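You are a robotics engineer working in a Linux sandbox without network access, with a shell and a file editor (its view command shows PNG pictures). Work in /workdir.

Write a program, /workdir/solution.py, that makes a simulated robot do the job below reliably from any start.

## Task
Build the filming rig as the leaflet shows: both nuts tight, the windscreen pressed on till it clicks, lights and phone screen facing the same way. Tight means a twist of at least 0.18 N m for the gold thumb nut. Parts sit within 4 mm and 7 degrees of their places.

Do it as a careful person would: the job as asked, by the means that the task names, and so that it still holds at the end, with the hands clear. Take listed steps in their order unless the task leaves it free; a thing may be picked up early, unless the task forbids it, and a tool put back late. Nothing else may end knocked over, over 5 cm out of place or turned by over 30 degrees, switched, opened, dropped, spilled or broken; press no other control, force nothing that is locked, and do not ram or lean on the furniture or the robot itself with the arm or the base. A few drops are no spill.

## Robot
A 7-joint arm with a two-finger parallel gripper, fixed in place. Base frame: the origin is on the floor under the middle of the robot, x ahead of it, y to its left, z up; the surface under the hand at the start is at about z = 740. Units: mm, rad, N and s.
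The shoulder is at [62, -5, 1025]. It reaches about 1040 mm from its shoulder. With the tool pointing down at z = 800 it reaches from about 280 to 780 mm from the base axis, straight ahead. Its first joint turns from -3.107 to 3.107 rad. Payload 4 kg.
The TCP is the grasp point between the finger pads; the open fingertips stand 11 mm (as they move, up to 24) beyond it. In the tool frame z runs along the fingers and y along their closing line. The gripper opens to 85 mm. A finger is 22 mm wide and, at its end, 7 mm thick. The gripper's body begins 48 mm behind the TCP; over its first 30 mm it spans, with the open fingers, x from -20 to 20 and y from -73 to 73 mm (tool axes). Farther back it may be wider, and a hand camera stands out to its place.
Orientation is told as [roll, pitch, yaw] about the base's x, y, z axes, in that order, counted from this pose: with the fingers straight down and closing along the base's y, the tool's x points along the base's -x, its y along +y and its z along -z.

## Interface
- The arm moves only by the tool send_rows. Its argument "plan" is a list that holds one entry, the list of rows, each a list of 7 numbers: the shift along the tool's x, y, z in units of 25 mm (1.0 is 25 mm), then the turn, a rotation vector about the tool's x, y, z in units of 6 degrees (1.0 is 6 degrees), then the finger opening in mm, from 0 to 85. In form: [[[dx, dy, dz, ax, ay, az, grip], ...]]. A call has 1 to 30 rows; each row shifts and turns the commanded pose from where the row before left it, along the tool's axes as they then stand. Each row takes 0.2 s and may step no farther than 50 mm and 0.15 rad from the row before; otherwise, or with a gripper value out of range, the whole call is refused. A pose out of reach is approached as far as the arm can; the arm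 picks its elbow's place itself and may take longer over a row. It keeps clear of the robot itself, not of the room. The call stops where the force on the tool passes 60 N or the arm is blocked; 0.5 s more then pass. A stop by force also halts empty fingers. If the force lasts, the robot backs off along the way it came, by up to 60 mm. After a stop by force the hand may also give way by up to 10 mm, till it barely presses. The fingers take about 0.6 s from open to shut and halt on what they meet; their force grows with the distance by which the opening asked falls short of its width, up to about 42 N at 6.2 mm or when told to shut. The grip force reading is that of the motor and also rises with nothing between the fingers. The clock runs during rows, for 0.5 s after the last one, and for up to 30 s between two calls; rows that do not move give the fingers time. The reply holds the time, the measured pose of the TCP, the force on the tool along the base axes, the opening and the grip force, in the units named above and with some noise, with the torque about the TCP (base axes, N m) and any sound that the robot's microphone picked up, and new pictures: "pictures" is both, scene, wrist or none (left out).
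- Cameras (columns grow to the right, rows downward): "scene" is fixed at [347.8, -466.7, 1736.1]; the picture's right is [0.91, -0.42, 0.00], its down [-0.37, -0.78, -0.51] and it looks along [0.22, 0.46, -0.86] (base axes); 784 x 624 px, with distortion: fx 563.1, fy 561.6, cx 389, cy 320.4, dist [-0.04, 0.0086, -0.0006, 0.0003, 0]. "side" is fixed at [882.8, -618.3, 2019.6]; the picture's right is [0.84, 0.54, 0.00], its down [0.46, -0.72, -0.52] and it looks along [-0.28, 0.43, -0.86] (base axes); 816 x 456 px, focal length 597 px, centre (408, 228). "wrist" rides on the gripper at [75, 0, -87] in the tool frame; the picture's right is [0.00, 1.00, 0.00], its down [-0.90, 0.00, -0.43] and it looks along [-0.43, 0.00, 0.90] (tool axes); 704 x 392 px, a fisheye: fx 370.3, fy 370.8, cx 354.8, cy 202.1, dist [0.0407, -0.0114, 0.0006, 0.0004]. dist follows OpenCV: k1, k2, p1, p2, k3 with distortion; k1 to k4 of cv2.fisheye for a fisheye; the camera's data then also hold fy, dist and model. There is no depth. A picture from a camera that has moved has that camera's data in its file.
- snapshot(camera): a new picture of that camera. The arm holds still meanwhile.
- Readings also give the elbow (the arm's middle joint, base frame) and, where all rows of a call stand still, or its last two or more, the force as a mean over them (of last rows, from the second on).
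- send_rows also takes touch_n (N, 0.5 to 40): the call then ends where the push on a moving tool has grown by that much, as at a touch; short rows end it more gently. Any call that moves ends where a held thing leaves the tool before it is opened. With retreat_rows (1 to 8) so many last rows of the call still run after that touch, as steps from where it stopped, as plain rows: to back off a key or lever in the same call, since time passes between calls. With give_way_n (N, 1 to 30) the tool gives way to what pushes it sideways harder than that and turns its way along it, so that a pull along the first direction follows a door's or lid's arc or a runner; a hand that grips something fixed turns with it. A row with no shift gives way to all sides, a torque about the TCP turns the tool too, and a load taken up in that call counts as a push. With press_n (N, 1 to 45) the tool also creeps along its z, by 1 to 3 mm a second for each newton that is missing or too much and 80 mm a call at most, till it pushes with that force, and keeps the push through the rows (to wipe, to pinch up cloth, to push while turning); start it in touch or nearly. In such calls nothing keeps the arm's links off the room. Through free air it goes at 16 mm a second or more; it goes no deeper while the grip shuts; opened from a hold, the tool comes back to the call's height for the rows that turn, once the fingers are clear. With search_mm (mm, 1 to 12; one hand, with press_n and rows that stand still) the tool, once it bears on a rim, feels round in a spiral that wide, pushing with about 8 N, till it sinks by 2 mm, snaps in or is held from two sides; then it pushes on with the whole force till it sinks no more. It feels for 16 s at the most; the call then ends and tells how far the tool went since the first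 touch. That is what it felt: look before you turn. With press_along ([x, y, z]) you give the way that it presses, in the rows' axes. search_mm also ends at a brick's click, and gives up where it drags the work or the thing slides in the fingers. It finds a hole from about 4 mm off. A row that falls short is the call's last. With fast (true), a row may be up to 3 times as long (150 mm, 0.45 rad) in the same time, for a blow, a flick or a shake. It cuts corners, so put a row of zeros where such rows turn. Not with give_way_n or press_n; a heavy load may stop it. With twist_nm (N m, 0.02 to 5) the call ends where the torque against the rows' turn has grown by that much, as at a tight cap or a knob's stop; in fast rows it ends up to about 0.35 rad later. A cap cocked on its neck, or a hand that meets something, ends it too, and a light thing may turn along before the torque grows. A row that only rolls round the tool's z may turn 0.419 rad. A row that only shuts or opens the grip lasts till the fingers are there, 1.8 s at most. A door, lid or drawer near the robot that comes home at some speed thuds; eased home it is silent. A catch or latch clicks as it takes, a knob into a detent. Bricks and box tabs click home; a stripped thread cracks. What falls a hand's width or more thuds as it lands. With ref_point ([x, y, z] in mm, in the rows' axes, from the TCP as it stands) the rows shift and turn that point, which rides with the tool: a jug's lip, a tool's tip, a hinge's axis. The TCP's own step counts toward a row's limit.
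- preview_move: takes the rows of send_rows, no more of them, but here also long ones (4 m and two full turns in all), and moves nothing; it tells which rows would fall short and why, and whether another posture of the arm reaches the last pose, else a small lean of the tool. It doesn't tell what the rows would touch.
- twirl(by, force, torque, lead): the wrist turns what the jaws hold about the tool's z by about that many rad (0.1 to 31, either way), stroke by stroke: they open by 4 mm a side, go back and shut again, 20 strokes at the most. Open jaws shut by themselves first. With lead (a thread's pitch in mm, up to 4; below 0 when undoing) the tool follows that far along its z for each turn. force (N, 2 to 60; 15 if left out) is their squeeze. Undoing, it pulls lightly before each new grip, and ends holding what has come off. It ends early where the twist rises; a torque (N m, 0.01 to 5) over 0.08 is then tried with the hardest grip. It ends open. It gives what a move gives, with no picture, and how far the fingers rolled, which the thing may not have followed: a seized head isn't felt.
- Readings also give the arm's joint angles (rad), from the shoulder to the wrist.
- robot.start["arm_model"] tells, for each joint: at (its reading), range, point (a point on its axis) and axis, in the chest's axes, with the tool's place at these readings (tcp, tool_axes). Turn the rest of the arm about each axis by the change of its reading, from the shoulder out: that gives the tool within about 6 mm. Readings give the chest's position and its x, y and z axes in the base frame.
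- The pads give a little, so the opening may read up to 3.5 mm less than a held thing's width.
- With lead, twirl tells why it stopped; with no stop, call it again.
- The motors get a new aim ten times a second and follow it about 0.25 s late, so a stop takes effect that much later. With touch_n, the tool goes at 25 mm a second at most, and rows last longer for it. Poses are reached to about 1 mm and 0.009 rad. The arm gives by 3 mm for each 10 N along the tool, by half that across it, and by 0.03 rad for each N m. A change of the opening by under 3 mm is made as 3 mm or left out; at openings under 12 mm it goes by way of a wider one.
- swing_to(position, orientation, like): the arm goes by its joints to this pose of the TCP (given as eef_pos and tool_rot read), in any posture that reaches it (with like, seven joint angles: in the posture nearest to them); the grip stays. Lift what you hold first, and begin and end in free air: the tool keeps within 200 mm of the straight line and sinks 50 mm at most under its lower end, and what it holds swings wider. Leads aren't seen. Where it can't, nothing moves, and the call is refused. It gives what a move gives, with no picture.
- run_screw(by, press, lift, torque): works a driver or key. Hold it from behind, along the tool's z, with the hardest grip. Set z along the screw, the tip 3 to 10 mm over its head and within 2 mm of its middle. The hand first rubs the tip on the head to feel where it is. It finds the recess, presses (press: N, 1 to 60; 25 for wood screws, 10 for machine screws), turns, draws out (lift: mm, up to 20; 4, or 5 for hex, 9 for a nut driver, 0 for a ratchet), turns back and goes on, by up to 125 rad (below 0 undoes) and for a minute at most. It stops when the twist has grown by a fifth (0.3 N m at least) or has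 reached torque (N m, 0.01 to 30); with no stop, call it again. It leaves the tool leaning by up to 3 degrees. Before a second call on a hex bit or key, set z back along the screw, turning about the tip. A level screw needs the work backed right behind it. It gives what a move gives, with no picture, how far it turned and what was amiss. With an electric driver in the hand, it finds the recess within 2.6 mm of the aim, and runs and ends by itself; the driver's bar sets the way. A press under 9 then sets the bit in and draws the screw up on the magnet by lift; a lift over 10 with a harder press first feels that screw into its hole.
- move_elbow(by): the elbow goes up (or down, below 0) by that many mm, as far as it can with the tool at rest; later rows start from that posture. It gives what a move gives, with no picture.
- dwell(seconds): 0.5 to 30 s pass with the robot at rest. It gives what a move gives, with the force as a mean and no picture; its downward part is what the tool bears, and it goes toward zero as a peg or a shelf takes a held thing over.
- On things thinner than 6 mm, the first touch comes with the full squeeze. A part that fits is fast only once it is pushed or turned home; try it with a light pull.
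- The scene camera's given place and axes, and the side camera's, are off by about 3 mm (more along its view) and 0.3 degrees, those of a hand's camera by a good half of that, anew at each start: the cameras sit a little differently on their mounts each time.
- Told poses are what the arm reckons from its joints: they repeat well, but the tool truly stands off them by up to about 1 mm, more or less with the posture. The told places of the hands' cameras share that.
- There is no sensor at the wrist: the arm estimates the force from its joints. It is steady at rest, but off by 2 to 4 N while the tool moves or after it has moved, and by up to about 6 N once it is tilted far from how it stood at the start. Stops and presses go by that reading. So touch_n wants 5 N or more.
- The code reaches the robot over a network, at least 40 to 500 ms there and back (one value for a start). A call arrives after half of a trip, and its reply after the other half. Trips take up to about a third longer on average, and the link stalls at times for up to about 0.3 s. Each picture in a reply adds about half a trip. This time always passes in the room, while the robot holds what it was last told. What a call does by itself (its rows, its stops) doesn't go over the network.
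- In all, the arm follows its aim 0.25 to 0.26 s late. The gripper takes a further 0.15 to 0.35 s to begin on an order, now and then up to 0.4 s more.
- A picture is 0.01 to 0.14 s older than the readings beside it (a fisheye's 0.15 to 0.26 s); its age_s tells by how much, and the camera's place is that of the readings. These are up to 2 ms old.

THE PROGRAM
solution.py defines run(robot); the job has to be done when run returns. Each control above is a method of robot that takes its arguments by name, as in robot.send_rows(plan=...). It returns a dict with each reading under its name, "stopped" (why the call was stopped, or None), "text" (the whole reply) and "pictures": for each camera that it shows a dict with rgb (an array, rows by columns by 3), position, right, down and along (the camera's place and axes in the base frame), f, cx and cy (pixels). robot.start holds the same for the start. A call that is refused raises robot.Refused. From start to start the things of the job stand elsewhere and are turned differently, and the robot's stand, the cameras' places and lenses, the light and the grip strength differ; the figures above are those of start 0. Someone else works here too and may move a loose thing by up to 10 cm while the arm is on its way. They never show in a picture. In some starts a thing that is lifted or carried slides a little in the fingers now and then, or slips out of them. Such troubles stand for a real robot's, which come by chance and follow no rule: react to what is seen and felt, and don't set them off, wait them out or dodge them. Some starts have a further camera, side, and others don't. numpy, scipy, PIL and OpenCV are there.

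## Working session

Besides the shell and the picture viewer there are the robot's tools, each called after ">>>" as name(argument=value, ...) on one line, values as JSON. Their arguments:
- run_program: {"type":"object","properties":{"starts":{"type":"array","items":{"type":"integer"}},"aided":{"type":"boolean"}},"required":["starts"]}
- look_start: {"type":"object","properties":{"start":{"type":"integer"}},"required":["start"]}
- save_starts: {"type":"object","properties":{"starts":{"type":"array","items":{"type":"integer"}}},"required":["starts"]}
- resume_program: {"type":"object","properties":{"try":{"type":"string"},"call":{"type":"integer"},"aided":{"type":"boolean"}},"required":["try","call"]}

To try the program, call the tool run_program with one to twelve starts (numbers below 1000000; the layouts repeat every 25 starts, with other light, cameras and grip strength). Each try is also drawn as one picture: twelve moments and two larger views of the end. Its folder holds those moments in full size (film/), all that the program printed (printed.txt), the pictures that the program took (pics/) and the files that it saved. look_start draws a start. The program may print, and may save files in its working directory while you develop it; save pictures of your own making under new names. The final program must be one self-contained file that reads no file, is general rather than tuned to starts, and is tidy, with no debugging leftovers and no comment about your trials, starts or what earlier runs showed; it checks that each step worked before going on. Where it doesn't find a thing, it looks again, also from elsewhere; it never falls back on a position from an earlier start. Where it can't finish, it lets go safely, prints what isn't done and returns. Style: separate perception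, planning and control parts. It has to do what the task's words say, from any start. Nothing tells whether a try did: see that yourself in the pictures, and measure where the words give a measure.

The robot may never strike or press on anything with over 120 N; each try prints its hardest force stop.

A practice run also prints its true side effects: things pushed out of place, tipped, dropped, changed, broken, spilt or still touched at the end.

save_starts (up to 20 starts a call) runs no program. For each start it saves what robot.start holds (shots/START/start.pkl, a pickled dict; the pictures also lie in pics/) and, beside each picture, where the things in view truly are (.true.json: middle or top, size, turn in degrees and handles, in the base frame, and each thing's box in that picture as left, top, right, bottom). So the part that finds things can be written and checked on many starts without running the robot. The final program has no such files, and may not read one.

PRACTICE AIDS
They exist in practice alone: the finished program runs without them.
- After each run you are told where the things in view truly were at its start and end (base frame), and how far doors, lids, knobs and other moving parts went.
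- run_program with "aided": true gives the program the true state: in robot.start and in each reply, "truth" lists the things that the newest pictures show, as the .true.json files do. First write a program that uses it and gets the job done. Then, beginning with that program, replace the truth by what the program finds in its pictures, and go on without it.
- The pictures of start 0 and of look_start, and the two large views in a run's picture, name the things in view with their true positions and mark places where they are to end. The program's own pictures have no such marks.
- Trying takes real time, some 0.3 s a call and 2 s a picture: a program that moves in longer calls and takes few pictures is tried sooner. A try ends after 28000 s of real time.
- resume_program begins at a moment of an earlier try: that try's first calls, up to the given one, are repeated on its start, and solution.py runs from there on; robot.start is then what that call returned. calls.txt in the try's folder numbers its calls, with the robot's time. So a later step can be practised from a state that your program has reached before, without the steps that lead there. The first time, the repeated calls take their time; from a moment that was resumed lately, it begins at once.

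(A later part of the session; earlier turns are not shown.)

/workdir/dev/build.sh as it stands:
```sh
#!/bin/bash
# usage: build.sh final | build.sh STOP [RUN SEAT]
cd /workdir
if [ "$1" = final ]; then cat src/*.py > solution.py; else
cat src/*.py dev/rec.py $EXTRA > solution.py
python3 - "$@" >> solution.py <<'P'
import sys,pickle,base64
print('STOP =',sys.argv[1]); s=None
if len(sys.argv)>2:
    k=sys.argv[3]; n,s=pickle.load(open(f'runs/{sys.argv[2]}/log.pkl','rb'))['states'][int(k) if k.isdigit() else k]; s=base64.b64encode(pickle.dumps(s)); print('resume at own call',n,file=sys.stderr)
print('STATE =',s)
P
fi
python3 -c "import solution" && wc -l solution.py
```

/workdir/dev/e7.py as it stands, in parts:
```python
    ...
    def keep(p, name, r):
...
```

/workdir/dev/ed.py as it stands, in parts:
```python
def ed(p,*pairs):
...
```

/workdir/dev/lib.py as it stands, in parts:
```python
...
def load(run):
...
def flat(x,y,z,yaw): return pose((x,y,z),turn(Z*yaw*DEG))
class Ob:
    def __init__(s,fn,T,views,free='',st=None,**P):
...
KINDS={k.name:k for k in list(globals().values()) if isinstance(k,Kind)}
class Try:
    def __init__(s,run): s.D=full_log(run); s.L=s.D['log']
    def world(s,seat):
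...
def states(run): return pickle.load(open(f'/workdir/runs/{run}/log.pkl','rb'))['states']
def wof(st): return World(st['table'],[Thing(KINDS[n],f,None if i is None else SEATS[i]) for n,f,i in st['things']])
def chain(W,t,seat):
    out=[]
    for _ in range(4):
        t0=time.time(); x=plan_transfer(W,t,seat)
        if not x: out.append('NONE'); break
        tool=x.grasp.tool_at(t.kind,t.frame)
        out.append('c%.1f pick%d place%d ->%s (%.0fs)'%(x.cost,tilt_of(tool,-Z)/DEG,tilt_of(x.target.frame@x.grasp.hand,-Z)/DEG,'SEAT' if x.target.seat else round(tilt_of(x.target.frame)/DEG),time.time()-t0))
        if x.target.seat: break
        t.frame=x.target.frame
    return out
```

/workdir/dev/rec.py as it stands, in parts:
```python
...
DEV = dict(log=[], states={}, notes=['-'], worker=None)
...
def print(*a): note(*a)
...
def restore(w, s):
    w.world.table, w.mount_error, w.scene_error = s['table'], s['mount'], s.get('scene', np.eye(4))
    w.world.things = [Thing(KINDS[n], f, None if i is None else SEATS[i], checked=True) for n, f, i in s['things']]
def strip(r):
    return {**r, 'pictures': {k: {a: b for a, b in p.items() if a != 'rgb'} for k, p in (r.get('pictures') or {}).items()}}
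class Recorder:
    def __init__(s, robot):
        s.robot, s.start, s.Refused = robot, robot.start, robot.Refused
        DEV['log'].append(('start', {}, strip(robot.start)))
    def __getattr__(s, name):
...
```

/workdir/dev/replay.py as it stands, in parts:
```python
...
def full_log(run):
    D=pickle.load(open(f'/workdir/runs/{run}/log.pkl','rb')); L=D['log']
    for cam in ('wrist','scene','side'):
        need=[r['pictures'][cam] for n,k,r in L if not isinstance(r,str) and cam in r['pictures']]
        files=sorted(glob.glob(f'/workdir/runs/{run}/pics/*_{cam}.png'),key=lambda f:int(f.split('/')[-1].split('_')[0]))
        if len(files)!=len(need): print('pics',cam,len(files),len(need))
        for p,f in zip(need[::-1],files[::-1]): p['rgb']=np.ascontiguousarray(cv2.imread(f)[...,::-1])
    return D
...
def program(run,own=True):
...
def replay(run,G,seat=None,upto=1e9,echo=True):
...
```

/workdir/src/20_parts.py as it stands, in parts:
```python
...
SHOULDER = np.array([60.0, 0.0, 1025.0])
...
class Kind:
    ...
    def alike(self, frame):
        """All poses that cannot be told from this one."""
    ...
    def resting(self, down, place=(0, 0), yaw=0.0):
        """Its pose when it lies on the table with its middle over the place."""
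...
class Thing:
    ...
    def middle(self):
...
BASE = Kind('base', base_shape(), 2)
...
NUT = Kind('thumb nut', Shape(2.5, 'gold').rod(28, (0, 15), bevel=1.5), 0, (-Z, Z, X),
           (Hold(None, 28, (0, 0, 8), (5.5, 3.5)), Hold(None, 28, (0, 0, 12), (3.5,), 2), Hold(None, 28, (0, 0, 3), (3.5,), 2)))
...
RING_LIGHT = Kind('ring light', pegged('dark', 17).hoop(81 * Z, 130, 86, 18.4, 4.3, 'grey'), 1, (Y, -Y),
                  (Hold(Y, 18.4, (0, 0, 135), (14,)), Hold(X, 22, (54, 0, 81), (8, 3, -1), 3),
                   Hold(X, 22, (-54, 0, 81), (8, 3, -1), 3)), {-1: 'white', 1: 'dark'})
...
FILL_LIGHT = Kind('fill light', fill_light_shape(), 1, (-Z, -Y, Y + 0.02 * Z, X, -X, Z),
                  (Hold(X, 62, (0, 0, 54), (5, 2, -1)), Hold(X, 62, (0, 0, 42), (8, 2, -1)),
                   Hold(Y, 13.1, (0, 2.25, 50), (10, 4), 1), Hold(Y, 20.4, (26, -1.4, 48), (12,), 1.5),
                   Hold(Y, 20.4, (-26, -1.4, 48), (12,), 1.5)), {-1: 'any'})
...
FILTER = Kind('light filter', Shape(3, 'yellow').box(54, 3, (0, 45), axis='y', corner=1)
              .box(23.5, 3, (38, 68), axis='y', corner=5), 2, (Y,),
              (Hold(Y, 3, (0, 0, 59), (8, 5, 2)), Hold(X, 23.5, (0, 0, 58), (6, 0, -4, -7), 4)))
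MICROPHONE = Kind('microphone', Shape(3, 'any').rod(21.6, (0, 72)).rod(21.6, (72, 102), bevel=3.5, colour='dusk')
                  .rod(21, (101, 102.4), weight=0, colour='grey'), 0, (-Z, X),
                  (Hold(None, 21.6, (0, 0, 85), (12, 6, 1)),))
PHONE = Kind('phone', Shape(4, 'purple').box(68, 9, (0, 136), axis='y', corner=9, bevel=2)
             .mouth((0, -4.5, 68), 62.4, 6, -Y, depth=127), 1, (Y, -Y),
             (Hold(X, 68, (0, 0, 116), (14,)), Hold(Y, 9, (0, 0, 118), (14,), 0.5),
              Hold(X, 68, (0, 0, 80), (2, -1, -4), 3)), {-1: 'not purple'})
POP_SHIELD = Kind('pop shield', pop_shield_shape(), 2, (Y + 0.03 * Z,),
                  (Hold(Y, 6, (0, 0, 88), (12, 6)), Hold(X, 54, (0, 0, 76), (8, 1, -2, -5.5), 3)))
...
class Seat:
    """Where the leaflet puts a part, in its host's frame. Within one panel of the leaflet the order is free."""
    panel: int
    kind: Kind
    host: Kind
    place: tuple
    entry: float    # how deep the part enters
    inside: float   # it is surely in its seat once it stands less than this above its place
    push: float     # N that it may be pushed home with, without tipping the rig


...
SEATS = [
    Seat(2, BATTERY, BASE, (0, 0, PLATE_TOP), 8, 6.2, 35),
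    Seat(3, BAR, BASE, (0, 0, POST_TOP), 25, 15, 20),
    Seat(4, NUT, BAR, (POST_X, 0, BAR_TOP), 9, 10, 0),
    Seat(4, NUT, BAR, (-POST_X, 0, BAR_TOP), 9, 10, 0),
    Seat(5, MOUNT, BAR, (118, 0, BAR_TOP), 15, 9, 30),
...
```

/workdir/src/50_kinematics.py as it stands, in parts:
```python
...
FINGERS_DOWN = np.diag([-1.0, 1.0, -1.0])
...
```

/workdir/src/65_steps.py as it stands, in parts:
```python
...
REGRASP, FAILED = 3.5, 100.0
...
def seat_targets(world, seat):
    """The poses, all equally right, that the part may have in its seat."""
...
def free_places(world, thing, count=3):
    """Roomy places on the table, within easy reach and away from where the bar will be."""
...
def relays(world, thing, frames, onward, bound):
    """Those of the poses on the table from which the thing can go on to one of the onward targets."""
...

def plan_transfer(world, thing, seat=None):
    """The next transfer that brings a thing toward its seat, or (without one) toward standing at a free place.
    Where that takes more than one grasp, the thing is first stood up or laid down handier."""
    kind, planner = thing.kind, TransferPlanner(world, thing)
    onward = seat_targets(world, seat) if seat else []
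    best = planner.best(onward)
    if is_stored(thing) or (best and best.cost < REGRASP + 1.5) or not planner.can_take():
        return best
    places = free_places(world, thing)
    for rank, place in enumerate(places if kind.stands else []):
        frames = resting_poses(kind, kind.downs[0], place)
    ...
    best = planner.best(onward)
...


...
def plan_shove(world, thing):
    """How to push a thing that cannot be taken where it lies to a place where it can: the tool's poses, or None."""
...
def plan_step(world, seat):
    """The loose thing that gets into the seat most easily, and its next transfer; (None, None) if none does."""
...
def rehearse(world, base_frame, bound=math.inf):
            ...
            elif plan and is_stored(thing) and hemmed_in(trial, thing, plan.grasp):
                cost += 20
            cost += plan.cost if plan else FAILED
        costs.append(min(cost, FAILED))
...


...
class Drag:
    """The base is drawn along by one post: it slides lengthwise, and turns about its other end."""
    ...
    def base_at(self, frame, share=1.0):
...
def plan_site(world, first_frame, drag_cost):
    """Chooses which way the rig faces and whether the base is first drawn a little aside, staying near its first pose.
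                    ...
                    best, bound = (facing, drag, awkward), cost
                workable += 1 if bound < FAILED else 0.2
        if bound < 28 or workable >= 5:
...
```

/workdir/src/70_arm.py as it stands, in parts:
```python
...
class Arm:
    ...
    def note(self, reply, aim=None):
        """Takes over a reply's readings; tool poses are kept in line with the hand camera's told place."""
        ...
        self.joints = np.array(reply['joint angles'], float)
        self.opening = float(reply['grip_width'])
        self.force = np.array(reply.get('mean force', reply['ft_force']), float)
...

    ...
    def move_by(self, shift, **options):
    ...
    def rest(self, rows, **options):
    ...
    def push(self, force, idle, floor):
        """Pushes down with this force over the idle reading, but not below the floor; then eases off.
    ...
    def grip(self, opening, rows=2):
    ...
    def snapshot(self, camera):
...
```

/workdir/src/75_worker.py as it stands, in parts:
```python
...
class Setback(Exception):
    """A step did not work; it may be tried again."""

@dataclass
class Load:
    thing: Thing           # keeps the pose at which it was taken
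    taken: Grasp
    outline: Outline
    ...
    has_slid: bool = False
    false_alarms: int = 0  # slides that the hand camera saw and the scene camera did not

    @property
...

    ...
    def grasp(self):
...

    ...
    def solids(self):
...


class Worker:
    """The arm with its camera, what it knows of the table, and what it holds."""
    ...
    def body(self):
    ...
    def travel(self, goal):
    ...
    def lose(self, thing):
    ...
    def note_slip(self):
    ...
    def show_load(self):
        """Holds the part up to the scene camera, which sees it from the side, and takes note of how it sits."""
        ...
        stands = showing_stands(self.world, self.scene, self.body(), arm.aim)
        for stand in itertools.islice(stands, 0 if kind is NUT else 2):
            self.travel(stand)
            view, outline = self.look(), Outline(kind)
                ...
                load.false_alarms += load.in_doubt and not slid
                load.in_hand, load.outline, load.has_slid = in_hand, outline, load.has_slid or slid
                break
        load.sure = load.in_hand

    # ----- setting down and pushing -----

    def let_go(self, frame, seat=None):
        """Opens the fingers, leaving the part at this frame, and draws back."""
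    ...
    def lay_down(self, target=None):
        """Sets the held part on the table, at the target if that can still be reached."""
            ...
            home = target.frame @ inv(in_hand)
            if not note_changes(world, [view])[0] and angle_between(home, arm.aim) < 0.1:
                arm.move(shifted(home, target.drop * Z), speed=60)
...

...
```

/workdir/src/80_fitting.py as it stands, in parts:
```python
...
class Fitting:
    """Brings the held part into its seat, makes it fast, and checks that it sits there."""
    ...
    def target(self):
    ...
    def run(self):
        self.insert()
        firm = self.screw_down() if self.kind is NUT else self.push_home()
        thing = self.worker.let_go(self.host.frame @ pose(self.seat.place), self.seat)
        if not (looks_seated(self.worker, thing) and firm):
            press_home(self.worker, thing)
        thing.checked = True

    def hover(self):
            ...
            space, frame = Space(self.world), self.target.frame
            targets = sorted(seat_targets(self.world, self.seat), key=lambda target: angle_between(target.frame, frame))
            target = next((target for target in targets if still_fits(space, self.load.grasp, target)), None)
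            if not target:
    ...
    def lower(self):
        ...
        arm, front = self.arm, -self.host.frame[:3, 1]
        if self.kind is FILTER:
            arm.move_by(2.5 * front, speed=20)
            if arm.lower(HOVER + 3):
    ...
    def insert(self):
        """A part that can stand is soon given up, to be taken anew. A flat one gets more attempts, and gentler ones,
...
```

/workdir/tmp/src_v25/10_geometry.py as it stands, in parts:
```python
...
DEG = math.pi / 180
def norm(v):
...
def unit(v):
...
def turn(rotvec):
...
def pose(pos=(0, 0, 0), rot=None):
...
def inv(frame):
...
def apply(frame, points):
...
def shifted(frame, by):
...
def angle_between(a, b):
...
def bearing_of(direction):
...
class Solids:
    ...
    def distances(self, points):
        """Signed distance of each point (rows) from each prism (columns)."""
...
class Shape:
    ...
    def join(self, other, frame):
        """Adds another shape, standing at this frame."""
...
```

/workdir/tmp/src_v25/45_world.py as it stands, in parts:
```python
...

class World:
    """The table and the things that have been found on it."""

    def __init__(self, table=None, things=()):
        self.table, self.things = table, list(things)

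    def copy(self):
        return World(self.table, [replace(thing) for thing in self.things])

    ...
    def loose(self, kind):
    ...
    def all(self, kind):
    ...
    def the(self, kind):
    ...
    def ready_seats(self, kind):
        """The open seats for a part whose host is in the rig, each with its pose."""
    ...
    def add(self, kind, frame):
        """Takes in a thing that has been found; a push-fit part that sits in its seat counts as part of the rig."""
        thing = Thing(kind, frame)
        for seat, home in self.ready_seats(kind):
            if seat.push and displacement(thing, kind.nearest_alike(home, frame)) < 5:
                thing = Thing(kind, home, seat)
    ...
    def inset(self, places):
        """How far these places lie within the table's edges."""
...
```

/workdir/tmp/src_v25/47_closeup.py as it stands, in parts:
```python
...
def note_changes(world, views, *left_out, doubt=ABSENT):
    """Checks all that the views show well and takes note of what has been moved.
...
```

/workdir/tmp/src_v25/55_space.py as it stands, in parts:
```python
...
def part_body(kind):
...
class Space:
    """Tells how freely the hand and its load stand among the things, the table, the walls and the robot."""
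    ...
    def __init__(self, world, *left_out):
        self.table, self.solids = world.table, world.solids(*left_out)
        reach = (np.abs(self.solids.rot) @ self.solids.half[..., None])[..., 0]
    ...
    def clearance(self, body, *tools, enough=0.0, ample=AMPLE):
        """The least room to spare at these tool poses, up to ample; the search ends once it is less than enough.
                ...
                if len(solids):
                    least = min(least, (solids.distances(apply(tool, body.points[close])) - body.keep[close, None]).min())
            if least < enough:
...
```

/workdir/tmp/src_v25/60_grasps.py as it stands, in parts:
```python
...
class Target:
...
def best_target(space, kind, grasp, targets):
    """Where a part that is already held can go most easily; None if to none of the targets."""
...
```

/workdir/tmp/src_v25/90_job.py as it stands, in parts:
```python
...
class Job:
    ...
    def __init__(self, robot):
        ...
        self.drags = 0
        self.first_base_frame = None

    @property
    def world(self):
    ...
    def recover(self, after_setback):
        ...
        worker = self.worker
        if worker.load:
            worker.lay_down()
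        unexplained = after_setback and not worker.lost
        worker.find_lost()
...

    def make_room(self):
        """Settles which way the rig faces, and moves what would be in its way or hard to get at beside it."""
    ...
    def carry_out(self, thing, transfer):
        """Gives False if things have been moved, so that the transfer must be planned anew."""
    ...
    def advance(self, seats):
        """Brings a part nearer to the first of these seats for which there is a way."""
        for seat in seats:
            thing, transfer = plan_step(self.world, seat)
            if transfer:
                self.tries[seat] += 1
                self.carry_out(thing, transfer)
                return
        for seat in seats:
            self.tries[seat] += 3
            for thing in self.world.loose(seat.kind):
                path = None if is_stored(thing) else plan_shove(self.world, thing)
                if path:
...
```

```bash
cd /workdir && export OMP_NUM_THREADS=1 OPENBLAS_NUM_THREADS=1 && cat > tmp/e.py <<'E'
import sys; sys.path.insert(0,'dev')
from ed import *
ed('65_steps','                cost += 20\n','                cost += FAILED / 2\n','workable += 1 if bound < FAILED else 0.2','workable += 1 if bound < FAILED / 2 else 0.2')
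ed('45_world','''    def __init__(self, table=None, things=()):
        self.table, self.things = table, list(things)
''','''    def __init__(self, table=None, things=(), caution=1.0):
        self.table, self.things = table, list(things)
        self.caution = caution    # the share of its usual distance that the hand keeps from things
''','[replace(thing) for thing in self.things])','[replace(thing) for thing in self.things], self.caution)')
ed('55_space','self.table, self.solids = world.table, world.solids(*left_out)','self.table, self.solids, self.caution = world.table, world.solids(*left_out), world.caution',
'''                    least = min(least, (solids.distances(apply(tool, body.points[close])) - body.keep[close, None]).min())''',
'''                    gaps = solids.distances(apply(tool, body.points[close]))
                    least = min(least, (gaps - self.caution * body.keep[close, None]).min())''')
ed('90_job','''        for seat in seats:
            thing, transfer = plan_step(self.world, seat)
            if transfer:
                self.tries[seat] += 1
                self.carry_out(thing, transfer)
                return
''','''        for seat in seats:
            pinned = self.tries[seat] > 3 or any(map(is_stored, self.world.loose(seat.kind)))
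            for caution in (1.0, 0.4) if pinned else (1.0,):
                self.world.caution = caution
                thing, transfer = plan_step(self.world, seat)
                if transfer:
                    self.tries[seat] += 1
                    self.carry_out(thing, transfer)
                    return
''')
E
python3 tmp/e.py;  python3 - <<'E'
exec(open('/workdir/dev/lib.py').read())
for r in ('025_start126','025_start151'):
    S=states(r); W=wof(S[0][1]); t0=time.time(); F=W.the(BASE).frame; F0=Drag(1,-10*DEG,0).base_at(F)
    f,d,a=plan_site(W,F0,12); print(f[0,0],d,time.time()-t0)
    W.the(BASE).frame=F0; f,d,a=plan_site(W,F0,3); print(' first',f[0,0],d,time.time()-t0)
    W=wof(S[8][1]); W.caution=.4; print(chain(W,W.the(MICROPHONE),SEATS[8]))
E
```

```text
1.0 Drag(side=1, angle=0.17453292519943295, slide=0) 26.20205330848694
 first -1.0 Drag(side=1, angle=-0.17453292519943295, slide=0) 37.308897733688354
['c1.6 pick0 place0 ->SEAT (1s)']
1.0 Drag(side=1, angle=0.0, slide=-15) 12.354359149932861
 first -1.0 Drag(side=1, angle=-0.17453292519943295, slide=0) 23.39406967163086
['c0.5 pick0 place0 ->SEAT (0s)']
```

```bash
cd /workdir && export OMP_NUM_THREADS=1 OPENBLAS_NUM_THREADS=1 && mkdir -p tmp/held && cat > dev/heldset.py <<'E'
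# replays runs and collects (grasp picture, later pictures) into tmp/held/RUN.pkl
import sys; sys.path.insert(0,'/workdir/dev')
from replay import *
run=sys.argv[1]; G=program(run); out=[]; L=full_log(run)['log']
def cur(v,o,h):
    i=len(G['DEV']['log'])-1; r=L[i][2]; k=o.kind; m=G['apply'](v.tool@h,k.middle)
    c=[t for t in r.get('truth') or [] if G['TN'].get(k.name,k.name) in t['name']]
    t=min(c,key=lambda t:np.linalg.norm(m-t['centre'])) if c else None
    return dict(call=i,pic=r['pictures']['wrist'],opening=r['grip_width'],centre=t and G['apply'](np.linalg.inv(v.tool),t['centre']),tilt=t and t['tilt'])
def on_learn(r,o,h,v): o.rec=dict(run=run,kind=o.kind.name,in_hand=h,mount=G['DEV']['worker'].mount_error,pics=[cur(v,o,h)]); out.append(o.rec)
def on_locate(r,o,h,v,*a,**k): hasattr(o,'rec') and len(o.rec['pics'])<5 and o.rec['pics'].append(cur(v,o,h))
G['hook'](G['Outline'],'learn',on_learn); G['hook'](G['Outline'],'locate',on_locate)
replay(run,G,echo=False); pickle.dump(out,open(f'/workdir/tmp/held/{run}.pkl','wb')); print(run,len(out),flush=True)
E
ls tmp/loads | head -40 | tr '\n' ' '; (for r in $(cd runs; ls -d 025_* 024_*); do python3 dev/heldset.py $r; done > tmp/held.txt 2>&1 &) ; grep -lE "SHOVE (ring|pop|phone|light f)|missed the (light|pop|phone|ring)" runs/*/notes.txt; for r in $(grep -lE "SHOVE (ring|pop|phone|light f)|missed the (light|pop|phone|ring)" runs/*/notes.txt); do echo "# $r"; grep -E "Setback|SHOVE|PARK" $r | head -5 | cut -c1-100; done
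```

```text
017_start50.pkl 017_start51.pkl 017_start52.pkl 017_start53.pkl 017_start54.pkl 017_start55.pkl 017_start56.pkl 017_start57.pkl runs/023_start126/notes.txt
runs/023_start149/notes.txt
# runs/023_start126/notes.txt
[644] Setback: the pop shield is not where it should be.
[701] Setback: no way was found to take the pop shield.
[737] Setback: the light filter is not where it should be.
[769] SHOVE light filter [-27.04 -49.04   0.  ] 25
[794] Setback: the fingers missed the light filter.
# runs/023_start149/notes.txt
[105] Setback: the battery does not go home.
[222] Setback: the thumb nut slipped out of the fingers.
[223] Setback: the arm was stopped on its way.
[475] Setback: the ring light did not go in.
[475] PARK
```

```bash
cd /workdir && export OMP_NUM_THREADS=1 OPENBLAS_NUM_THREADS=1 && cat > dev/flat.py <<'E'
exec(open('/workdir/dev/lib.py').read())
rng=np.random.default_rng(int(sys.argv[1]))
for si in map(int,sys.argv[2].split(',')):
  for r in sys.argv[3:] or ['128','142','148','154','168']:
    S=states('025_start'+r); seat=SEATS[si]; W=wof(S['end'][1]); k=seat.kind
    W0=wof(S[4][1])
    W.things=[t for t in W.things if not t.seat or SEATS.index(t.seat)<si]+[t for t in W0.things if not t.seat and t.kind in [s.kind for s in SEATS[si:]]]
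    t=W.loose(k)[0]; sp=Space(W,t)
    for _ in range(999):
        f=k.resting(k.downs[rng.integers(k.stands,len(k.downs))],t.middle[:2]+rng.normal(0,80,2),rng.uniform(0,7))
        if sp.clearance(part_body(k),shifted(f,3*Z))>3 and W.inset(apply(f,k.skin)).min()>20: break
    t.frame=f; out=[]
    for _ in range(3):
        out.append('r%d'%norm(t.middle[:2]-SHOULDER[:2])); c=chain(W,t,seat); out+=c
        if c[-1]!='NONE': break
        p=plan_shove(W,t)
        if not p: out.append('NOSHOVE'); break
        d=p[2][:3,3]-p[1][:3,3]; t.frame=shifted(t.frame,d-6*unit(d)); out.append('shove')
    print(k.name[:7],r,' '.join(out),flush=True)
E
timeout 570 python3 dev/flat.py 0 7,9,10,11,8; cat tmp/held.txt
```

```text
ring li 128 r648 c12.6 pick0 place0 ->90 (1s) c6.0 pick45 place45 ->SEAT (0s)
ring li 142 r716 NONE shove r692 NONE shove r668 NONE shove
ring li 148 r511 c5.0 pick45 place45 ->SEAT (0s)
ring li 154 r736 c14.7 pick0 place0 ->90 (1s) c8.1 pick37 place52 ->SEAT (0s)
ring li 168 r586 c6.6 pick14 place75 ->SEAT (0s)
phone 128 r962 NONE NOSHOVE
phone 142 r756 c9.9 pick25 place67 ->SEAT (0s)
phone 148 r901 NONE NOSHOVE
phone 154 r752 NONE shove r717 NONE shove r674 NONE shove
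phone 168 r813 NONE shove r763 c9.8 pick19 place74 ->SEAT (0s)
light f 128 r732 c6.8 pick22 place67 ->SEAT (0s)
light f 142 r719 c8.6 pick30 place60 ->SEAT (0s)
light f 148 r515 NONE shove r467 NONE shove r424 NONE shove
light f 154 r573 c6.9 pick30 place58 ->SEAT (0s)
light f 168 r829 c20.3 pick25 place22 ->90 (1s) c8.9 pick30 place59 ->SEAT (0s)
pop shi 128 r715 c6.5 pick16 place75 ->SEAT (0s)
pop shi 142 r627 c7.5 pick9 place82 ->SEAT (0s)
pop shi 148 r675 NONE shove r625 NONE shove r582 NONE shove
pop shi 154 r534 c11.8 pick12 place90 ->SEAT (1s)
pop shi 168 r730 c6.5 pick24 place67 ->SEAT (0s)
microph 128 r703 c6.0 pick14 place0 ->90 (3s) c1.9 pick45 place45 ->SEAT (0s)
microph 142 r554 NONE NOSHOVE
microph 148 r747 c3.2 pick30 place59 ->SEAT (0s)
microph 154 r590 c6.3 pick14 place21 ->90 (3s) c1.9 pick45 place44 ->SEAT (0s)
microph 168 r712 c6.0 pick16 place7 ->90 (3s) c2.0 pick45 place45 ->SEAT (0s)
024_start150 12
024_start151 12
```

```bash
cd /workdir && export OMP_NUM_THREADS=1 OPENBLAS_NUM_THREADS=1 && cat > tmp/e.py <<'E'
import sys; sys.path.insert(0,'dev')
from ed import *
ed('20_parts','''    panel: int
    kind: Kind''','''    panel: int      # 0 for a berth, in which a part only waits to be taken anew
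    kind: Kind''')
ed('45_world','''    def __init__(self, table=None, things=(), caution=1.0):
        self.table, self.things = table, list(things)
        self.caution = caution    # the share of its usual distance that the hand keeps from things

    def copy(self):
        return World(self.table, [replace(thing) for thing in self.things], self.caution)
''','''    table: np.ndarray = None
    things: list = field(default_factory=list)
    origins: dict = field(default_factory=dict)    # where each sort of thing was first found
    caution: float = 1.0                           # the share of its usual distance that the hand keeps from things

    def copy(self):
        return replace(self, things=[replace(thing) for thing in self.things])
''','''class World:
    """The table and the things that have been found on it."""

''','''@dataclass
class World:
    """The table and the things that have been found on it."""
''','''        thing = Thing(kind, frame)
        for seat, home''','''        thing = Thing(kind, frame)
        self.origins.setdefault(kind, frame[:3, 3])
        for seat, home''')
ed('65_steps','''def plan_transfer(''','''def berth_targets(world, seat):
    """Where a part that cannot stand can be stuck upright, to be taken anew:
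    turned another way in its own seat, or in the block that it came from."""
    kind, pegged = seat.kind, seat.kind in (RING_LIGHT, POP_SHIELD)
    berths = [(replace(seat, panel=0), [q for q in (1, 2, 3) if (pegged if q % 2 else kind.turns == 1)])]
    berths += [(Seat(0, kind, block.kind, place, 18, 7, 0), range(4) if pegged else (1, 3))
               for stored, block_kind, place in STORES if stored is kind for block in world.all(block_kind)
               if norm(apply(block.frame, np.array(place)) - world.origins[kind]) < 8]
    return [Target(world.the(berth.host).frame @ pose(berth.place, turn(q * math.pi / 2 * Z)), berth)
            for berth, quarters in berths for q in quarters]


def plan_transfer(''','''    best = planner.best(onward)
    lying =''','''    for berth in berth_targets(world, seat) if seat and not kind.stands else []:
        onward += [replace(berth, cost=relay.cost + 2) for relay in relays(world, thing, [berth.frame], onward[:kind.turns], FAILED)]
    best = planner.best(onward)
    lying =''')
ed('80_fitting','''        self.insert()
        firm =''','''        self.insert()
        if not self.seat.panel:
            self.arm.push(12, self.idle, self.home[2, 3] + 1)
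            self.worker.let_go(shifted(self.target.frame, self.short * Z))
            return
        firm =''','''            targets = sorted(seat_targets(self.world, self.seat), key=lambda target: angle_between(target.frame, frame))
''','''            targets = [Target(alike, self.seat) for alike in sorted(self.kind.alike(frame), key=lambda f: angle_between(f, frame))]
''','''        if self.kind is FILTER:
            arm.move_by(2.5''','''        if self.host.kind is FILL_LIGHT:
            arm.move_by(2.5''')
ed('75_worker','''    false_alarms: int = 0  # slides that the hand camera saw and the scene camera did not
''','''    askew: bool = False    # it sits in no way that the cameras can make out
    false_alarms: int = 0  # slides that the hand camera saw and the scene camera did not
''','''        for stand in itertools.islice(stands, 0 if kind is NUT else 2):
''','''        for count, stand in enumerate(itertools.islice(stands, 0 if kind is NUT else 2)):
''','''load.has_slid or slid
                break
''','''load.has_slid or slid
                break
            if count and load.in_doubt and kind.stands:
                load.askew = True
                raise Setback(f'the {kind.name} sits askew in the fingers')
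''','''        for _ in range(3):
            if not target or not best_target''','''        for _ in range(0 if load.askew else 5):
            if not target or not best_target''','''            if not note_changes(world, [view])[0] and angle_between(home, arm.aim) < 0.1:''','''            if load.in_doubt:
                self.show_load()
            elif not note_changes(world, [view])[0] and angle_between(home, arm.aim) < 0.1:''')
ed('90_job','''        if worker.load:
            worker.lay_down()
        unexplained''','''        if worker.load:
            self.put_aside(worker.load)
        unexplained''','''    def make_room(self):''','''    def put_aside(self, load):
        """A part that cannot stand is hard to take up once it lies flat, so it first gets a try at a berth."""
        kind = load.thing.kind
        berths = [berth for seat, _ in self.world.ready_seats(kind) for berth in berth_targets(self.world, seat)
                  if not self.world.the(berth.seat.host).seat] if not kind.stands and load is not self.last_put_aside else []
        target, self.last_put_aside = best_target(Space(self.world), kind, load.grasp, berths), load
        if target:
            Fitting(self.worker, target).run()
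        else:
            self.worker.lay_down()

    def make_room(self):''','''        self.first_base_frame = None

''','''        self.first_base_frame = self.last_put_aside = None

''')
ed('dev/rec.py','''    w.world.things = [Thing(KINDS[n], f, None if i is None else SEATS[i], checked=True) for n, f, i in s['things']]
''','''    w.world.things = [Thing(KINDS[n], f, None if i is None else SEATS[i], checked=True) for n, f, i in s['things']]
    w.world.origins = {t.kind: t.frame[:3, 3] for t in w.world.things}
''')
ed('dev/flat.py','''    t=W.loose(k)[0];''','''    W.origins={t.kind:t.frame[:3,3] for t in W0.things}; t=W.loose(k)[0];''')
ed('dev/lib.py',"""'SEAT' if x.target.seat else""","""('SEAT' if x.target.seat.panel else x.target.seat.host.name) if x.target.seat else""","if x.target.seat: break","if x.target.seat and x.target.seat.panel: break")
E
python3 tmp/e.py; timeout 570 python3 dev/flat.py 0 7,9,10,11; cat tmp/held.txt
```

```text
ring li 128 r648 c12.4 pick14 place74 ->bar (1s) c0.4 pick14 place15 ->SEAT (0s)
ring li 142 r716 c14.3 pick0 place89 ->bar (1s) c0.1 pick0 place0 ->SEAT (0s)
ring li 148 r511 c5.0 pick45 place45 ->SEAT (0s)
ring li 154 r736 c12.8 pick7 place82 ->bar (1s) c0.1 pick0 place0 ->SEAT (0s)
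ring li 168 r586 c6.6 pick14 place75 ->SEAT (0s)
phone 128 r962 NONE NOSHOVE
phone 142 r756 c9.9 pick25 place67 ->SEAT (0s)
phone 148 r901 NONE NOSHOVE
phone 154 r752 c23.7 pick32 place29 ->90 (2s) c13.2 pick30 place59 ->phone cradle (1s) c0.5 pick0 place0 ->SEAT (0s)
phone 168 r813 NONE shove r763 c9.8 pick19 place74 ->SEAT (0s)
light f 128 r732 c6.8 pick22 place67 ->SEAT (0s)
light f 142 r719 c8.6 pick30 place60 ->SEAT (0s)
light f 148 r515 NONE shove r467 NONE shove r424 NONE shove
light f 154 r573 c6.9 pick30 place58 ->SEAT (0s)
light f 168 r829 c20.3 pick25 place22 ->90 (1s) c8.9 pick30 place59 ->SEAT (0s)
pop shi 128 r715 c6.5 pick16 place75 ->SEAT (0s)
pop shi 142 r627 c7.5 pick9 place82 ->SEAT (0s)
pop shi 148 r675 c11.7 pick31 place59 ->peg block (1s) c0.3 pick0 place0 ->SEAT (0s)
pop shi 154 r534 c11.8 pick12 place90 ->SEAT (1s)
pop shi 168 r730 c6.5 pick24 place67 ->SEAT (0s)
024_start150 12
024_start151 12
024_start154 12
024_start161 12
024_start168 11
```

```bash
cd /workdir && export OMP_NUM_THREADS=1 OPENBLAS_NUM_THREADS=1 && sed -i 's/cost=relay.cost + 2)/cost=relay.cost + 5)/' src/65_steps.py && cat > dev/drop.py <<'E'
# dev: lets go of chosen parts in the air, once each, to practise the recovery
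DROPS = {RING_LIGHT, PHONE, FILTER, POP_SHIELD, MICROPHONE}
_take = Worker.take
def _dropping(w, thing, grasp):
    ok = _take(w, thing, grasp)
    if ok and thing.kind in DROPS:
        DROPS.discard(thing.kind)
        place = min(free_places(w.world, thing), key=lambda p: norm(p - thing.middle))
        tool = pose(place, turn((bearing_of(place - SHOULDER) + math.pi + len(DEV['log']) % 7 * 0.4 - 1.2) * Z) @ FINGERS_DOWN @ turn(0.12 * X + 0.12 * Y))
        w.travel(shifted(tool, (w.body().points[:, 2].max() + 25) * Z))
        w.arm.grip(min(grasp.width + 25, 85)); w.arm.rest(8); note('DROPPED', thing.kind.name)
        w.note_slip()
    return ok
Worker.take = _dropping
E
EXTRA=dev/drop.py dev/build.sh 99 025_start168 7; head -3 runs/025_start168/calls.txt; grep -c . runs/025_start168/calls.txt; python3 -c "
import pickle; L=pickle.load(open('runs/025_start168/log.pkl','rb'))['log']; print(len(L), [i for i,e in enumerate(L) if isinstance(e[2],str)])"; grep "=== seat" runs/025_start168/notes.txt
```

```text
3105 solution.py
1 1.1 s send_rows
2 6.8 s swing_to
3 8.5 s send_rows
460
461 []
[18] === seat 0 battery t 36.4 cpu 51.66
[48] === seat 1 bar t 121.4 cpu 53.17
[73] === seat 2 thumb nut t 170.9 cpu 55.67
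[96] === seat 3 thumb nut t 392.4 cpu 57.28
[119] === seat 4 microphone mount t 612.9 cpu 58.7
[143] === seat 5 fill light t 658.9 cpu 60.53
[168] === seat 5 fill light t 714.1 cpu 64.87
[206] === seat 5 fill light t 801.4 cpu 71.37
[223] === seat 5 fill light t 838.9 cpu 78.51
[243] === seat 5 fill light t 887.9 cpu 84.24
[281] === seat 8 microphone t 965.8 cpu 86.79
[322] === seat 9 phone t 1055.6 cpu 90.13
[347] === seat 10 light filter t 1107.3 cpu 93.88
[383] === seat 11 pop shield t 1172.4 cpu 96.05
[408] === seat 12 windscreen t 1216.1 cpu 98.18
[425] === seat 12 windscreen t 1248.3 cpu 98.9Traceback (most recent call last):
  File "<stdin>", line 4, in <module>
KeyError: 7
```

```bash
cd /workdir && EXTRA=dev/drop.py dev/build.sh 99 025_start168 c168
```

```text
3106 solution.pyresume at own call 168
```

>>> resume_program(try="025_start168", call=168, aided=true)

```text
start 168: the program ran to its end; ended at 714 s after 0 calls; force stops 0; side effects: none; picture: runs/026_start168/film.png
truly, at the start (base frame, mm): filming rig base middle [357.0, 378.0, 786.0], turned 56.0 degrees; white battery pack middle [179.0, 449.0, 752.0], turned -40.0 degrees; pink rig bar middle [458.0, 558.0, 748.0], turned -43.0 degrees; stand ring light middle [716.0, 200.0, 827.0], turned -135.0 degrees; blue phone cradle middle [658.0, 327.0, 773.0], turned -55.0 degrees; grey fill light middle [736.0, 144.0, 751.0], turned 128.0 degrees; red microphone mount middle [470.0, 160.0, 760.0], turned -15.0 degrees; black pop shield middle [525.0, 390.0, 806.0], turned -135.0 degrees; purple phone middle [122.0, 826.0, 814.0], turned 37.0 degrees; yellow light filter middle [163.0, 770.0, 780.0], turned 37.0 degrees; silver pencil microphone middle [191.0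, 733.0, 797.0], turned 37.0 degrees; gold thumb nut middle [447.0, 248.0, 747.0], turned -165.0 degrees; gold thumb nut middle [528.0, 277.0, 747.0], turned -126.0 degrees; orange windscreen middle [84.0, 622.0, 760.0], turned -90.0 degrees; slotted block middle [158.0, 778.0, 752.0], turned 127.0 degrees
truly, at the end (base frame, mm): filming rig base middle [357.0, 378.0, 786.0], turned 56.0 degrees; white battery pack middle [357.0, 378.0, 766.0], turned -124.0 degrees; pink rig bar middle [357.0, 378.0, 814.0], turned -124.0 degrees; stand ring light middle [716.0, 200.0, 827.0], turned -135.0 degrees; blue phone cradle middle [357.0, 379.0, 840.0], turned -124.0 degrees; grey fill light middle [736.0, 144.0, 751.0], turned 128.0 degrees; red microphone mount middle [436.0, 467.0, 837.0], turned 56.0 degrees; black pop shield middle [525.0, 390.0, 806.0], turned -135.0 degrees; purple phone middle [122.0, 826.0, 814.0], turned 37.0 degrees; yellow light filter middle [163.0, 770.0, 780.0], turned 37.0 degrees; silver pencil microphone middle [191.0, 733.0, 797.0], turned 37.0 degrees; gold thumb nut middle [396.0, 436.0, 829.0], turned 176.0 degrees; gold thumb nut middle [317.0, 320.0, 829.0], turned -142.0 degrees; orange windscreen middle [84.0, 622.0, 760.0], turned -90.0 degrees; peg block middle [620.0, 295.0, 751.0], turned -45.0 degrees; filming rig leaflet middle [488.0, 796.0, 873.0], turned -31.0 degrees
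ine 2350, in __init__
    self.scene = scene = View(robot.start['pictures']['scene'], self.arm.tool, self.arm.opening)
                              ~~~~~~~~~~~~~~~~~~~~~~~^^^^^^^^^
KeyError: 'scene'
```

```bash
cd /workdir && python3 - <<'E'
import sys; sys.path.insert(0,'dev')
from ed import *
ed('dev/rec.py','''        DEV['log'].append(('start', {}, strip(robot.start)))''','''        if 'scene' not in s.start['pictures']: s.start = {**s.start, 'pictures': {**s.start['pictures'], **robot.snapshot(camera='scene')['pictures']}}
        DEV['log'].append(('start', {}, strip(s.start)))''')
E
EXTRA=dev/drop.py dev/build.sh 99 025_start168 c168
```

```text
3107 solution.pyresume at own call 168
```

>>> resume_program(try="025_start168", call=168, aided=true)

```text
start 168: the program ran to its end; ended at 1654 s after 257 calls; force stops 0; side effects: rig ring on the floor; picture: runs/027_start168/film.png
truly, at the start (base frame, mm): filming rig base middle [357.0, 378.0, 786.0], turned 56.0 degrees; white battery pack middle [179.0, 449.0, 752.0], turned -40.0 degrees; pink rig bar middle [458.0, 558.0, 748.0], turned -43.0 degrees; stand ring light middle [716.0, 200.0, 827.0], turned -135.0 degrees; blue phone cradle middle [658.0, 327.0, 773.0], turned -55.0 degrees; grey fill light middle [736.0, 144.0, 751.0], turned 128.0 degrees; red microphone mount middle [470.0, 160.0, 760.0], turned -15.0 degrees; black pop shield middle [525.0, 390.0, 806.0], turned -135.0 degrees; purple phone middle [122.0, 826.0, 814.0], turned 37.0 degrees; yellow light filter middle [163.0, 770.0, 780.0], turned 37.0 degrees; silver pencil microphone middle [191.0, 733.0, 797.0], turned 37.0 degrees; gold thumb nut middle [447.0, 248.0, 747.0], turned -165.0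 degrees; gold thumb nut middle [528.0, 277.0, 747.0], turned -126.0 degrees; orange windscreen middle [84.0, 622.0, 760.0], turned -90.0 degrees; slotted block middle [158.0, 778.0, 752.0], turned 127.0 degrees
truly, at the end (base frame, mm): filming rig base middle [357.0, 378.0, 786.0], turned 56.0 degrees; white battery pack middle [357.0, 378.0, 766.0], turned -124.0 degrees; pink rig bar middle [357.0, 378.0, 814.0], turned -124.0 degrees; stand ring light middle [511.0, 132.0, 56.0], turned 49.0 degrees; blue phone cradle middle [357.0, 379.0, 840.0], turned -124.0 degrees; grey fill light middle [457.0, 526.0, 847.0], turned 56.0 degrees; red microphone mount middle [436.0, 467.0, 837.0], turned 56.0 degrees; black pop shield middle [525.0, 390.0, 806.0], turned -135.0 degrees; purple phone middle [122.0, 826.0, 814.0], turned 37.0 degrees; yellow light filter middle [163.0, 770.0, 780.0], turned 37.0 degrees; silver pencil microphone middle [191.0, 733.0, 797.0], turned 37.0 degrees; gold thumb nut middle [396.0, 436.0, 829.0], turned 176.0 degrees; gold thumb nut middle [317.0, 320.0, 829.0], turned -142.0 degrees; orange windscreen middle [84.0, 622.0, 760.0], turned -90.0 degrees; peg block middle [620.0, 295.0, 751.0], turned -45.0 degrees
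[256] Not done: these parts are not fitted: ring light (step 5), microphone (step 6), phone (step 6), light filter (step 6), pop shield (step 7), windscreen (step 7).
```

```bash
cd /workdir && cat > dev/drop.py <<'E'
# dev: lays chosen parts flat and forgets them, once each, to practise the recovery
DROPS = {RING_LIGHT, PHONE, FILTER, POP_SHIELD, MICROPHONE}
_take = Worker.take
def _dropping(w, thing, grasp):
    ok = _take(w, thing, grasp)
    if ok and thing.kind in DROPS:
        DROPS.discard(thing.kind)
        w.lay_down(); note('DROPPED', thing.kind.name)
        w.lose(w.world.loose(thing.kind)[0])
    return ok
Worker.take = _dropping
E
EXTRA=dev/drop.py dev/build.sh 99 025_start168 c168; cat tmp/held.txt
```

```text
3104 solution.py
024_start150 12
024_start151 12
024_start154 12
024_start161 12
024_start168 11
024_start171 12
025_start126 12
025_start128 15
025_start142 13
025_start148 17
025_start149 5
025_start151 14
025_start154 18
025_start168 15
resume at own call 168
```

>>> resume_program(try="025_start168", call=168, aided=true)

```text
start 168: the program ran to its end; ended at 3769 s after 1153 calls; force stops 0; side effects: none; picture: runs/028_start168/film.png
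truly, at the start (base frame, mm): filming rig base middle [357.0, 378.0, 786.0], turned 56.0 degrees; white battery pack middle [179.0, 449.0, 752.0], turned -40.0 degrees; pink rig bar middle [458.0, 558.0, 748.0], turned -43.0 degrees; stand ring light middle [716.0, 200.0, 827.0], turned -135.0 degrees; blue phone cradle middle [658.0, 327.0, 773.0], turned -55.0 degrees; grey fill light middle [736.0, 144.0, 751.0], turned 128.0 degrees; red microphone mount middle [470.0, 160.0, 760.0], turned -15.0 degrees; black pop shield middle [525.0, 390.0, 806.0], turned -135.0 degrees; purple phone middle [122.0, 826.0, 814.0], turned 37.0 degrees; yellow light filter middle [163.0, 770.0, 780.0], turned 37.0 degrees; silver pencil microphone middle [191.0, 733.0, 797.0], turned 37.0 degrees; gold thumb nut middle [447.0, 248.0, 747.0], turned -165.0 degrees; gold thumb nut middle [528.0, 277.0, 747.0], turned -126.0 degrees; orange windscreen middle [84.0, 622.0, 760.0], turned -90.0 degrees; slotted block middle [158.0, 778.0, 752.0], turned 127.0 degrees
truly, at the end (base frame, mm): filming rig base middle [357.0, 378.0, 786.0], turned 56.0 degrees; white battery pack middle [357.0, 378.0, 766.0], turned -124.0 degrees; pink rig bar middle [357.0, 379.0, 814.0], turned -124.0 degrees; stand ring light middle [257.0, 231.0, 887.0], turned 56.0 degrees; blue phone cradle middle [357.0, 379.0, 840.0], turned -124.0 degrees; grey fill light middle [457.0, 526.0, 847.0], turned 56.0 degrees; red microphone mount middle [436.0, 468.0, 837.0], turned 56.0 degrees; black pop shield middle [529.0, 392.0, 806.0], turned -137.0 degrees; purple phone middle [357.0, 378.0, 912.0], turned 56.0 degrees; yellow light filter middle [508.0, 134.0, 741.0], turned 21.0 degrees; silver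 pencil microphone middle [423.0, 477.0, 889.0], turned 63.0 degrees; gold thumb nut middle [396.0, 436.0, 829.0], turned 176.0 degrees; gold thumb nut middle [317.0, 321.0, 829.0], turned -142.0 degrees; orange windscreen middle [84.0, 622.0, 760.0], turned -90.0 degrees; peg block middle [620.0, 293.0, 751.0], turned -47.0 degrees
[1152] Not done: these parts are not fitted: light filter (step 6), pop shield (step 7), windscreen (step 7).
```

```bash
cd /workdir && grep -E "Setback|SLIP|SHOWN|CHANGES|SHOVE|PARK|PRESSED|enter|home |HOOK|DROPPED|\] take|width|learn|NEAR" runs/028_start168/notes.txt | grep -v "fill" | sed -E 's/ +/ /g' | cut -c1-105 | head -100
```

```text
[0] take ring light cost 0.05 w 18.4 tilt 15 up-tilt 15
[8] width 18.1
[9] learn [-0.31 -0.41 0.07] [ 0.08 -0.1 -0.34] T[-1.5 -0.6 2.4] t0
[10] PARK
[15] load SLIP [4.7 0.08 7.71] [ 0.01 -0.04 0.06] T[-2.5 -5.8 4. ] t59
[20] SHOWN [ 3.71 -0.25 0.82] [-0.02 -1.21 -0.55] T[-1.9 0.4 0.4] t56
[29] Setback: the ring light is not where it should be.
[36] NEAR ring light 0.68(0.79/0.87/444) [ -4.56 -17.18 -38.08] tilt 90 T[-1.1 -0.4 1.7] t90
[36] take ring light cost 3.8 w 22 tilt 45 up-tilt 45
[40] NEAR ring light 0.29(0.55/0.55/241) [-0.72 0.42 0.15] tilt 90 T[-0.4 -0.8 1.6] t90
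[40] Setback: the ring light is not where it should be.
[46] NEAR ring light 0.66(0.78/0.86/458) [-0.02 -0.07 -0.2 ] tilt 90 T[-1.1 -0.4 1.9] t90
[46] take ring light cost 3.65 w 22 tilt 38 up-tilt 52
[54] width 23.9
[55] learn [-1.52 -1.73 -0.37] [ 0.53 -0.13 -0.98] T[-2.1 -4.6 2.3] t90
[61] load SLIP [-4.64 0.04 2.61] [-0.02 -3.05 0.03] T[-2.8 3.1 3.3] t4
[65] SHOWN [ 0.14 0.61 -7.2 ] [-0.25 3.4 -0.15] T[-0.6 0.5 0.6] t83
[67] Setback: the arm was stopped on its way.
[83] enter False ((0, 0),) [False, False] short 14.95 [0.83 0.73]
[89] SHOWN [ 0.78 0.45 -0.21] [0.24 0.25 0.39] T[-1.7 0.4 0.4] t84
[96] enter False ((0, 0),) [True, False] short 14.93 [0.47 0.1 ]
[102] enter False ((1.5, 0),) [True, False] short 15.37 [-1.74 0.78]
[108] enter False ((-1.5, 0),) [True, False] short 14.33 [ 2.12 -0.23]
[114] SHOWN [ 1.71 -0.12 -0.46] [-0.25 1.63 -0.25] T[-2.4 0.6 0.3] t86
[128] enter False ((0, 0),) [True, True] short 15.37 [0.29 0.45]
[131] load SLIP [ 3.21 -0.37 -3.73] [ 0.13 3.07 -0.03] T[-1.3 0.6 1.5] t6
[136] SHOWN [ 6.04 0.33 -8.05] [0.42 8.33 0.45] T[-1.6 1.3 -0.8] t91
[143] enter False ((0, 1.5),) [True, False] short 14.7 [0.93 1.54]
[149] enter False ((0, -1.5),) [True, False] short 15.21 [-1.49 -0.39]
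[155] enter False ((3, 0),) [True, False] short 15.53 [-2.01 1.5 ]
[161] SHOWN [-0.27 -0.12 0.82] [ 0.09 -0.34 -0.1 ] T[-0.9 1. -0.4] t91
[176] load SLIP [-10.92 0.15 6.85] [-0.03 -3.25 0.02] T[-3.2 0.1 1.1] t13
[176] enter False ((0, 0),) [True, True] short 6.36 [1.29 1.55]
[182] SHOWN None
[185] SHOWN [-12.81 -1.5 12.43] [-0.91 -4.9 -2.13] T[-1.3 1.8 -1.8] t81
[192] enter False ((-3, 0),) [True, False] short 12.82 [ 1.83 -2.35]
[198] enter False ((1.5, 1.5),) [True, False] short 12.99 [-0.48 2.13]
[204] enter False ((-1.5, -1.5),) [True, False] short 14.14 [ 0.39 -1.88]
[205] Setback: the ring light did not go in.
[205] PARK
[238] take ring light cost 3.37 w 22 tilt 30 up-tilt 60
[246] width 22.8
[247] learn [-3.37 -2.65 0.27] [ 0.59 -0.71 -1.88] T[-2.2 -1. 2.3] t90
[266] enter False ((0, 0),) [False, False] short 13.6 [ 0.54 -0.01]
[268] Setback: the arm was stopped on its way.
[272] load SLIP [ 3.22 0. -3.88] [0.15 3.2 0.03] T[-2.8 0.3 1.8] t10
[286] SHOWN [ 5.2 0.48 -7.83] [0.26 5.63 0.14] T[-2.1 1.7 -1.2] t86
[292] enter False ((0, 0),) [False, False] short 13.84 [ 0.29 -0.09]
[298] SHOWN [-1.07 -0.01 0.5 ] [ 0.13 -0.41 -0.15] T[-2.1 1.3 -1.3] t86
[305] enter False ((0, 0),) [True, False] short 14.51 [0.7 0.29]
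[311] enter False ((1.5, 0),) [True, False] short 14.73 [-1.5 0.26]
[317] enter False ((-1.5, 0),) [True, False] short 14.62 [ 1.31 -1.72]
[323] SHOWN [ 0.17 0.3 -0.39] [-0.08 0.22 0.05] T[-1.3 1.2 -1.4] t86
[331] load SLIP [ 2.94 -0.06 -4.39] [0.02 4.75 0.03] T[-2.1 -0.7 0.5] t10
[336] SHOWN [10.94 0.32 -6.84] [0.14 8.61 0.23] T[-7.8 0.6 -2.7] t92
[340] load SLIP [-6.29 -0.24 0.24] [ 0.01 -1.48 0.01] T[-2.4 -0.7 0.7] t9
[345] SHOWN [-6.28 0.39 0.34] [ 0.25 -1.53 0.56] T[-2.5 2.6 -1.1] t92
[353] enter False ((0, 0),) [True, True] short 13.94 [ 0.61 -0.04]
[356] load SLIP [ 1.92 -0.32 -5.27] [ 0.04 3.2 -0. ] T[-2.5 -0.7 0.8] t11
[361] SHOWN [ 1.17 0.12 -6.84] [0.68 4.37 0.12] T[-0.7 3.2 -0.8] t95
[361] Setback: the ring light sits badly in the fingers.
[361] PARK
[392] take ring light cost 3.37 w 22 tilt 30 up-tilt 60
[400] width 22.8
[401] learn [-3.52 -2.56 0.58] [ 0.3 -0.73 -2. ] T[-2.7 -0.4 2.9] t90
[407] load SLIP [ 2.77 0.26 -2.46] [-0.01 3.08 0.26] T[-3.1 0.8 2.1] t10
[420] SHOWN [ 3.62 0.05 -7.88] [-0.32 5.84 -0.35] T[-1.7 1. -0.8] t87
[423] Setback: the arm was stopped on its way.
[441] enter False ((0, 0),) [False, False] short 14.38 [0.37 0.66]
[447] SHOWN [ 0.73 -0.14 -1.45] [ 0.05 2.76 -0.03] T[-1.6 2.4 1.1] t87
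[451] load SLIP [-1.05 0.39 5.58] [ 0.09 -5.02 0.09] T[-2.8 1.2 1.3] t10
[456] SHOWN [-0.13 -0.43 -0.12] [ 0.07 0.03 -0.17] T[-1.5 2.4 1.3] t87
[460] load SLIP [-1. 0.46 5.92] [ 0.18 -5.01 0.12] T[-3.6 1.1 1.1] t9
[465] SHOWN [-0.09 -0.29 -0.06] [ 0.04 -0.03 -0.04] T[-0.7 2.3 1. ] t87
[469] load SLIP [-1. 0.43 6.34] [ 0.15 -5.03 0.07] T[-3.1 1.4 2. ] t9
[472] enter False ((0, 0),) [True, False] short 15.08 [-0.15 0.18]
[475] load SLIP [-0.94 0.54 6.06] [ 0.08 -4.95 0.13] T[-3.2 1.2 1.9] t9
[478] enter False ((1.5, 0),) [True, False] short 15.87 [-1.15 0.57]
[481] load SLIP [-0.95 0.24 6.3 ] [ 0.2 -5. 0.01] T[-3.2 1.7 1.4] t9
[484] enter False ((-1.5, 0),) [True, False] short 15.35 [ 0.94 -1.03]
[490] SHOWN [ 0.09 -0.04 -0.15] [0. 0.21 0.04] T[-1.5 2. 1.4] t87
[498] load SLIP [-1.05 0.05 6.63] [ 0.12 -5.03 0.04] T[-2.7 2.7 1.8] t10
[500] load SLIP [-1.03 0.14 6.72] [ 0.09 -5.09 0.06] T[-2.8 2.1 1.4] t10
[504] enter False ((0, 0),) [True, True] short 14.35 [1.37 1.4 ]
[507] load SLIP [1.46 0.32 1.22] [ 0.03 -1.59 0.16] T[-2. 1.5 0.9] t9
[509] load SLIP [1.52 0.27 1.42] [ 0.12 -1.6 0.17] T[-3.2 1.6 1.5] t9
[512] enter False ((0, 1.5),) [True, False] short 15.34 [1.61 0.52]
[515] load SLIP [1.61 0.3 1.26] [ 0.04 -1.54 0.15] T[-2. 1.6 1.6] t9
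[518] enter False ((0, -1.5),) [True, False] short 15.46 [-1.63 -2.17]
[521] load SLIP [1.64 0.43 1.29] [ 0.02 -1.55 0.22] T[-2.9 1.6 1. ] t9
[524] enter False ((3, 0),) [True, False] short 15.66 [-2.35 2.02]
[530] SHOWN [ 1.65 0.02 -2.11] [0.35 0.6 0.33] T[-1.6 2. 1.1] t89
[538] load SLIP [-0.25 0.02 4.96] [ 0.07 -3. -0.05] T[-2.6 1.7 1.3] t9
[540] load SLIP [-0.24 0.26 5.11] [ 0.09 -3.08 0.11] T[-3.2 2.2 1.4] t9
[544] enter False ((0, 0),) [True, True] short 14.5 [-0.06 0.27]
[547] load SLIP [ 2.26 0.15 -0.34] [0.11 0.13 0.09] T[-1.9 1.8 2. ] t11
[549] load SLIP [ 2.76 0.21 -2.34] [0.1 1.47 0.05] T[-1.6 0.7 1. ] t10
[552] enter False ((-3, 0),) [True, False] short 15.05 [ 2.3 -2.37]
[555] load SLIP [ 2.75 0.16 -2.31] [0.09 1.46 0.04] T[-2.3 1.2 1.4] t10
[558] enter False ((1.5, 1.5),) [True, False] short 15.66 [-0.31 1. ]
```

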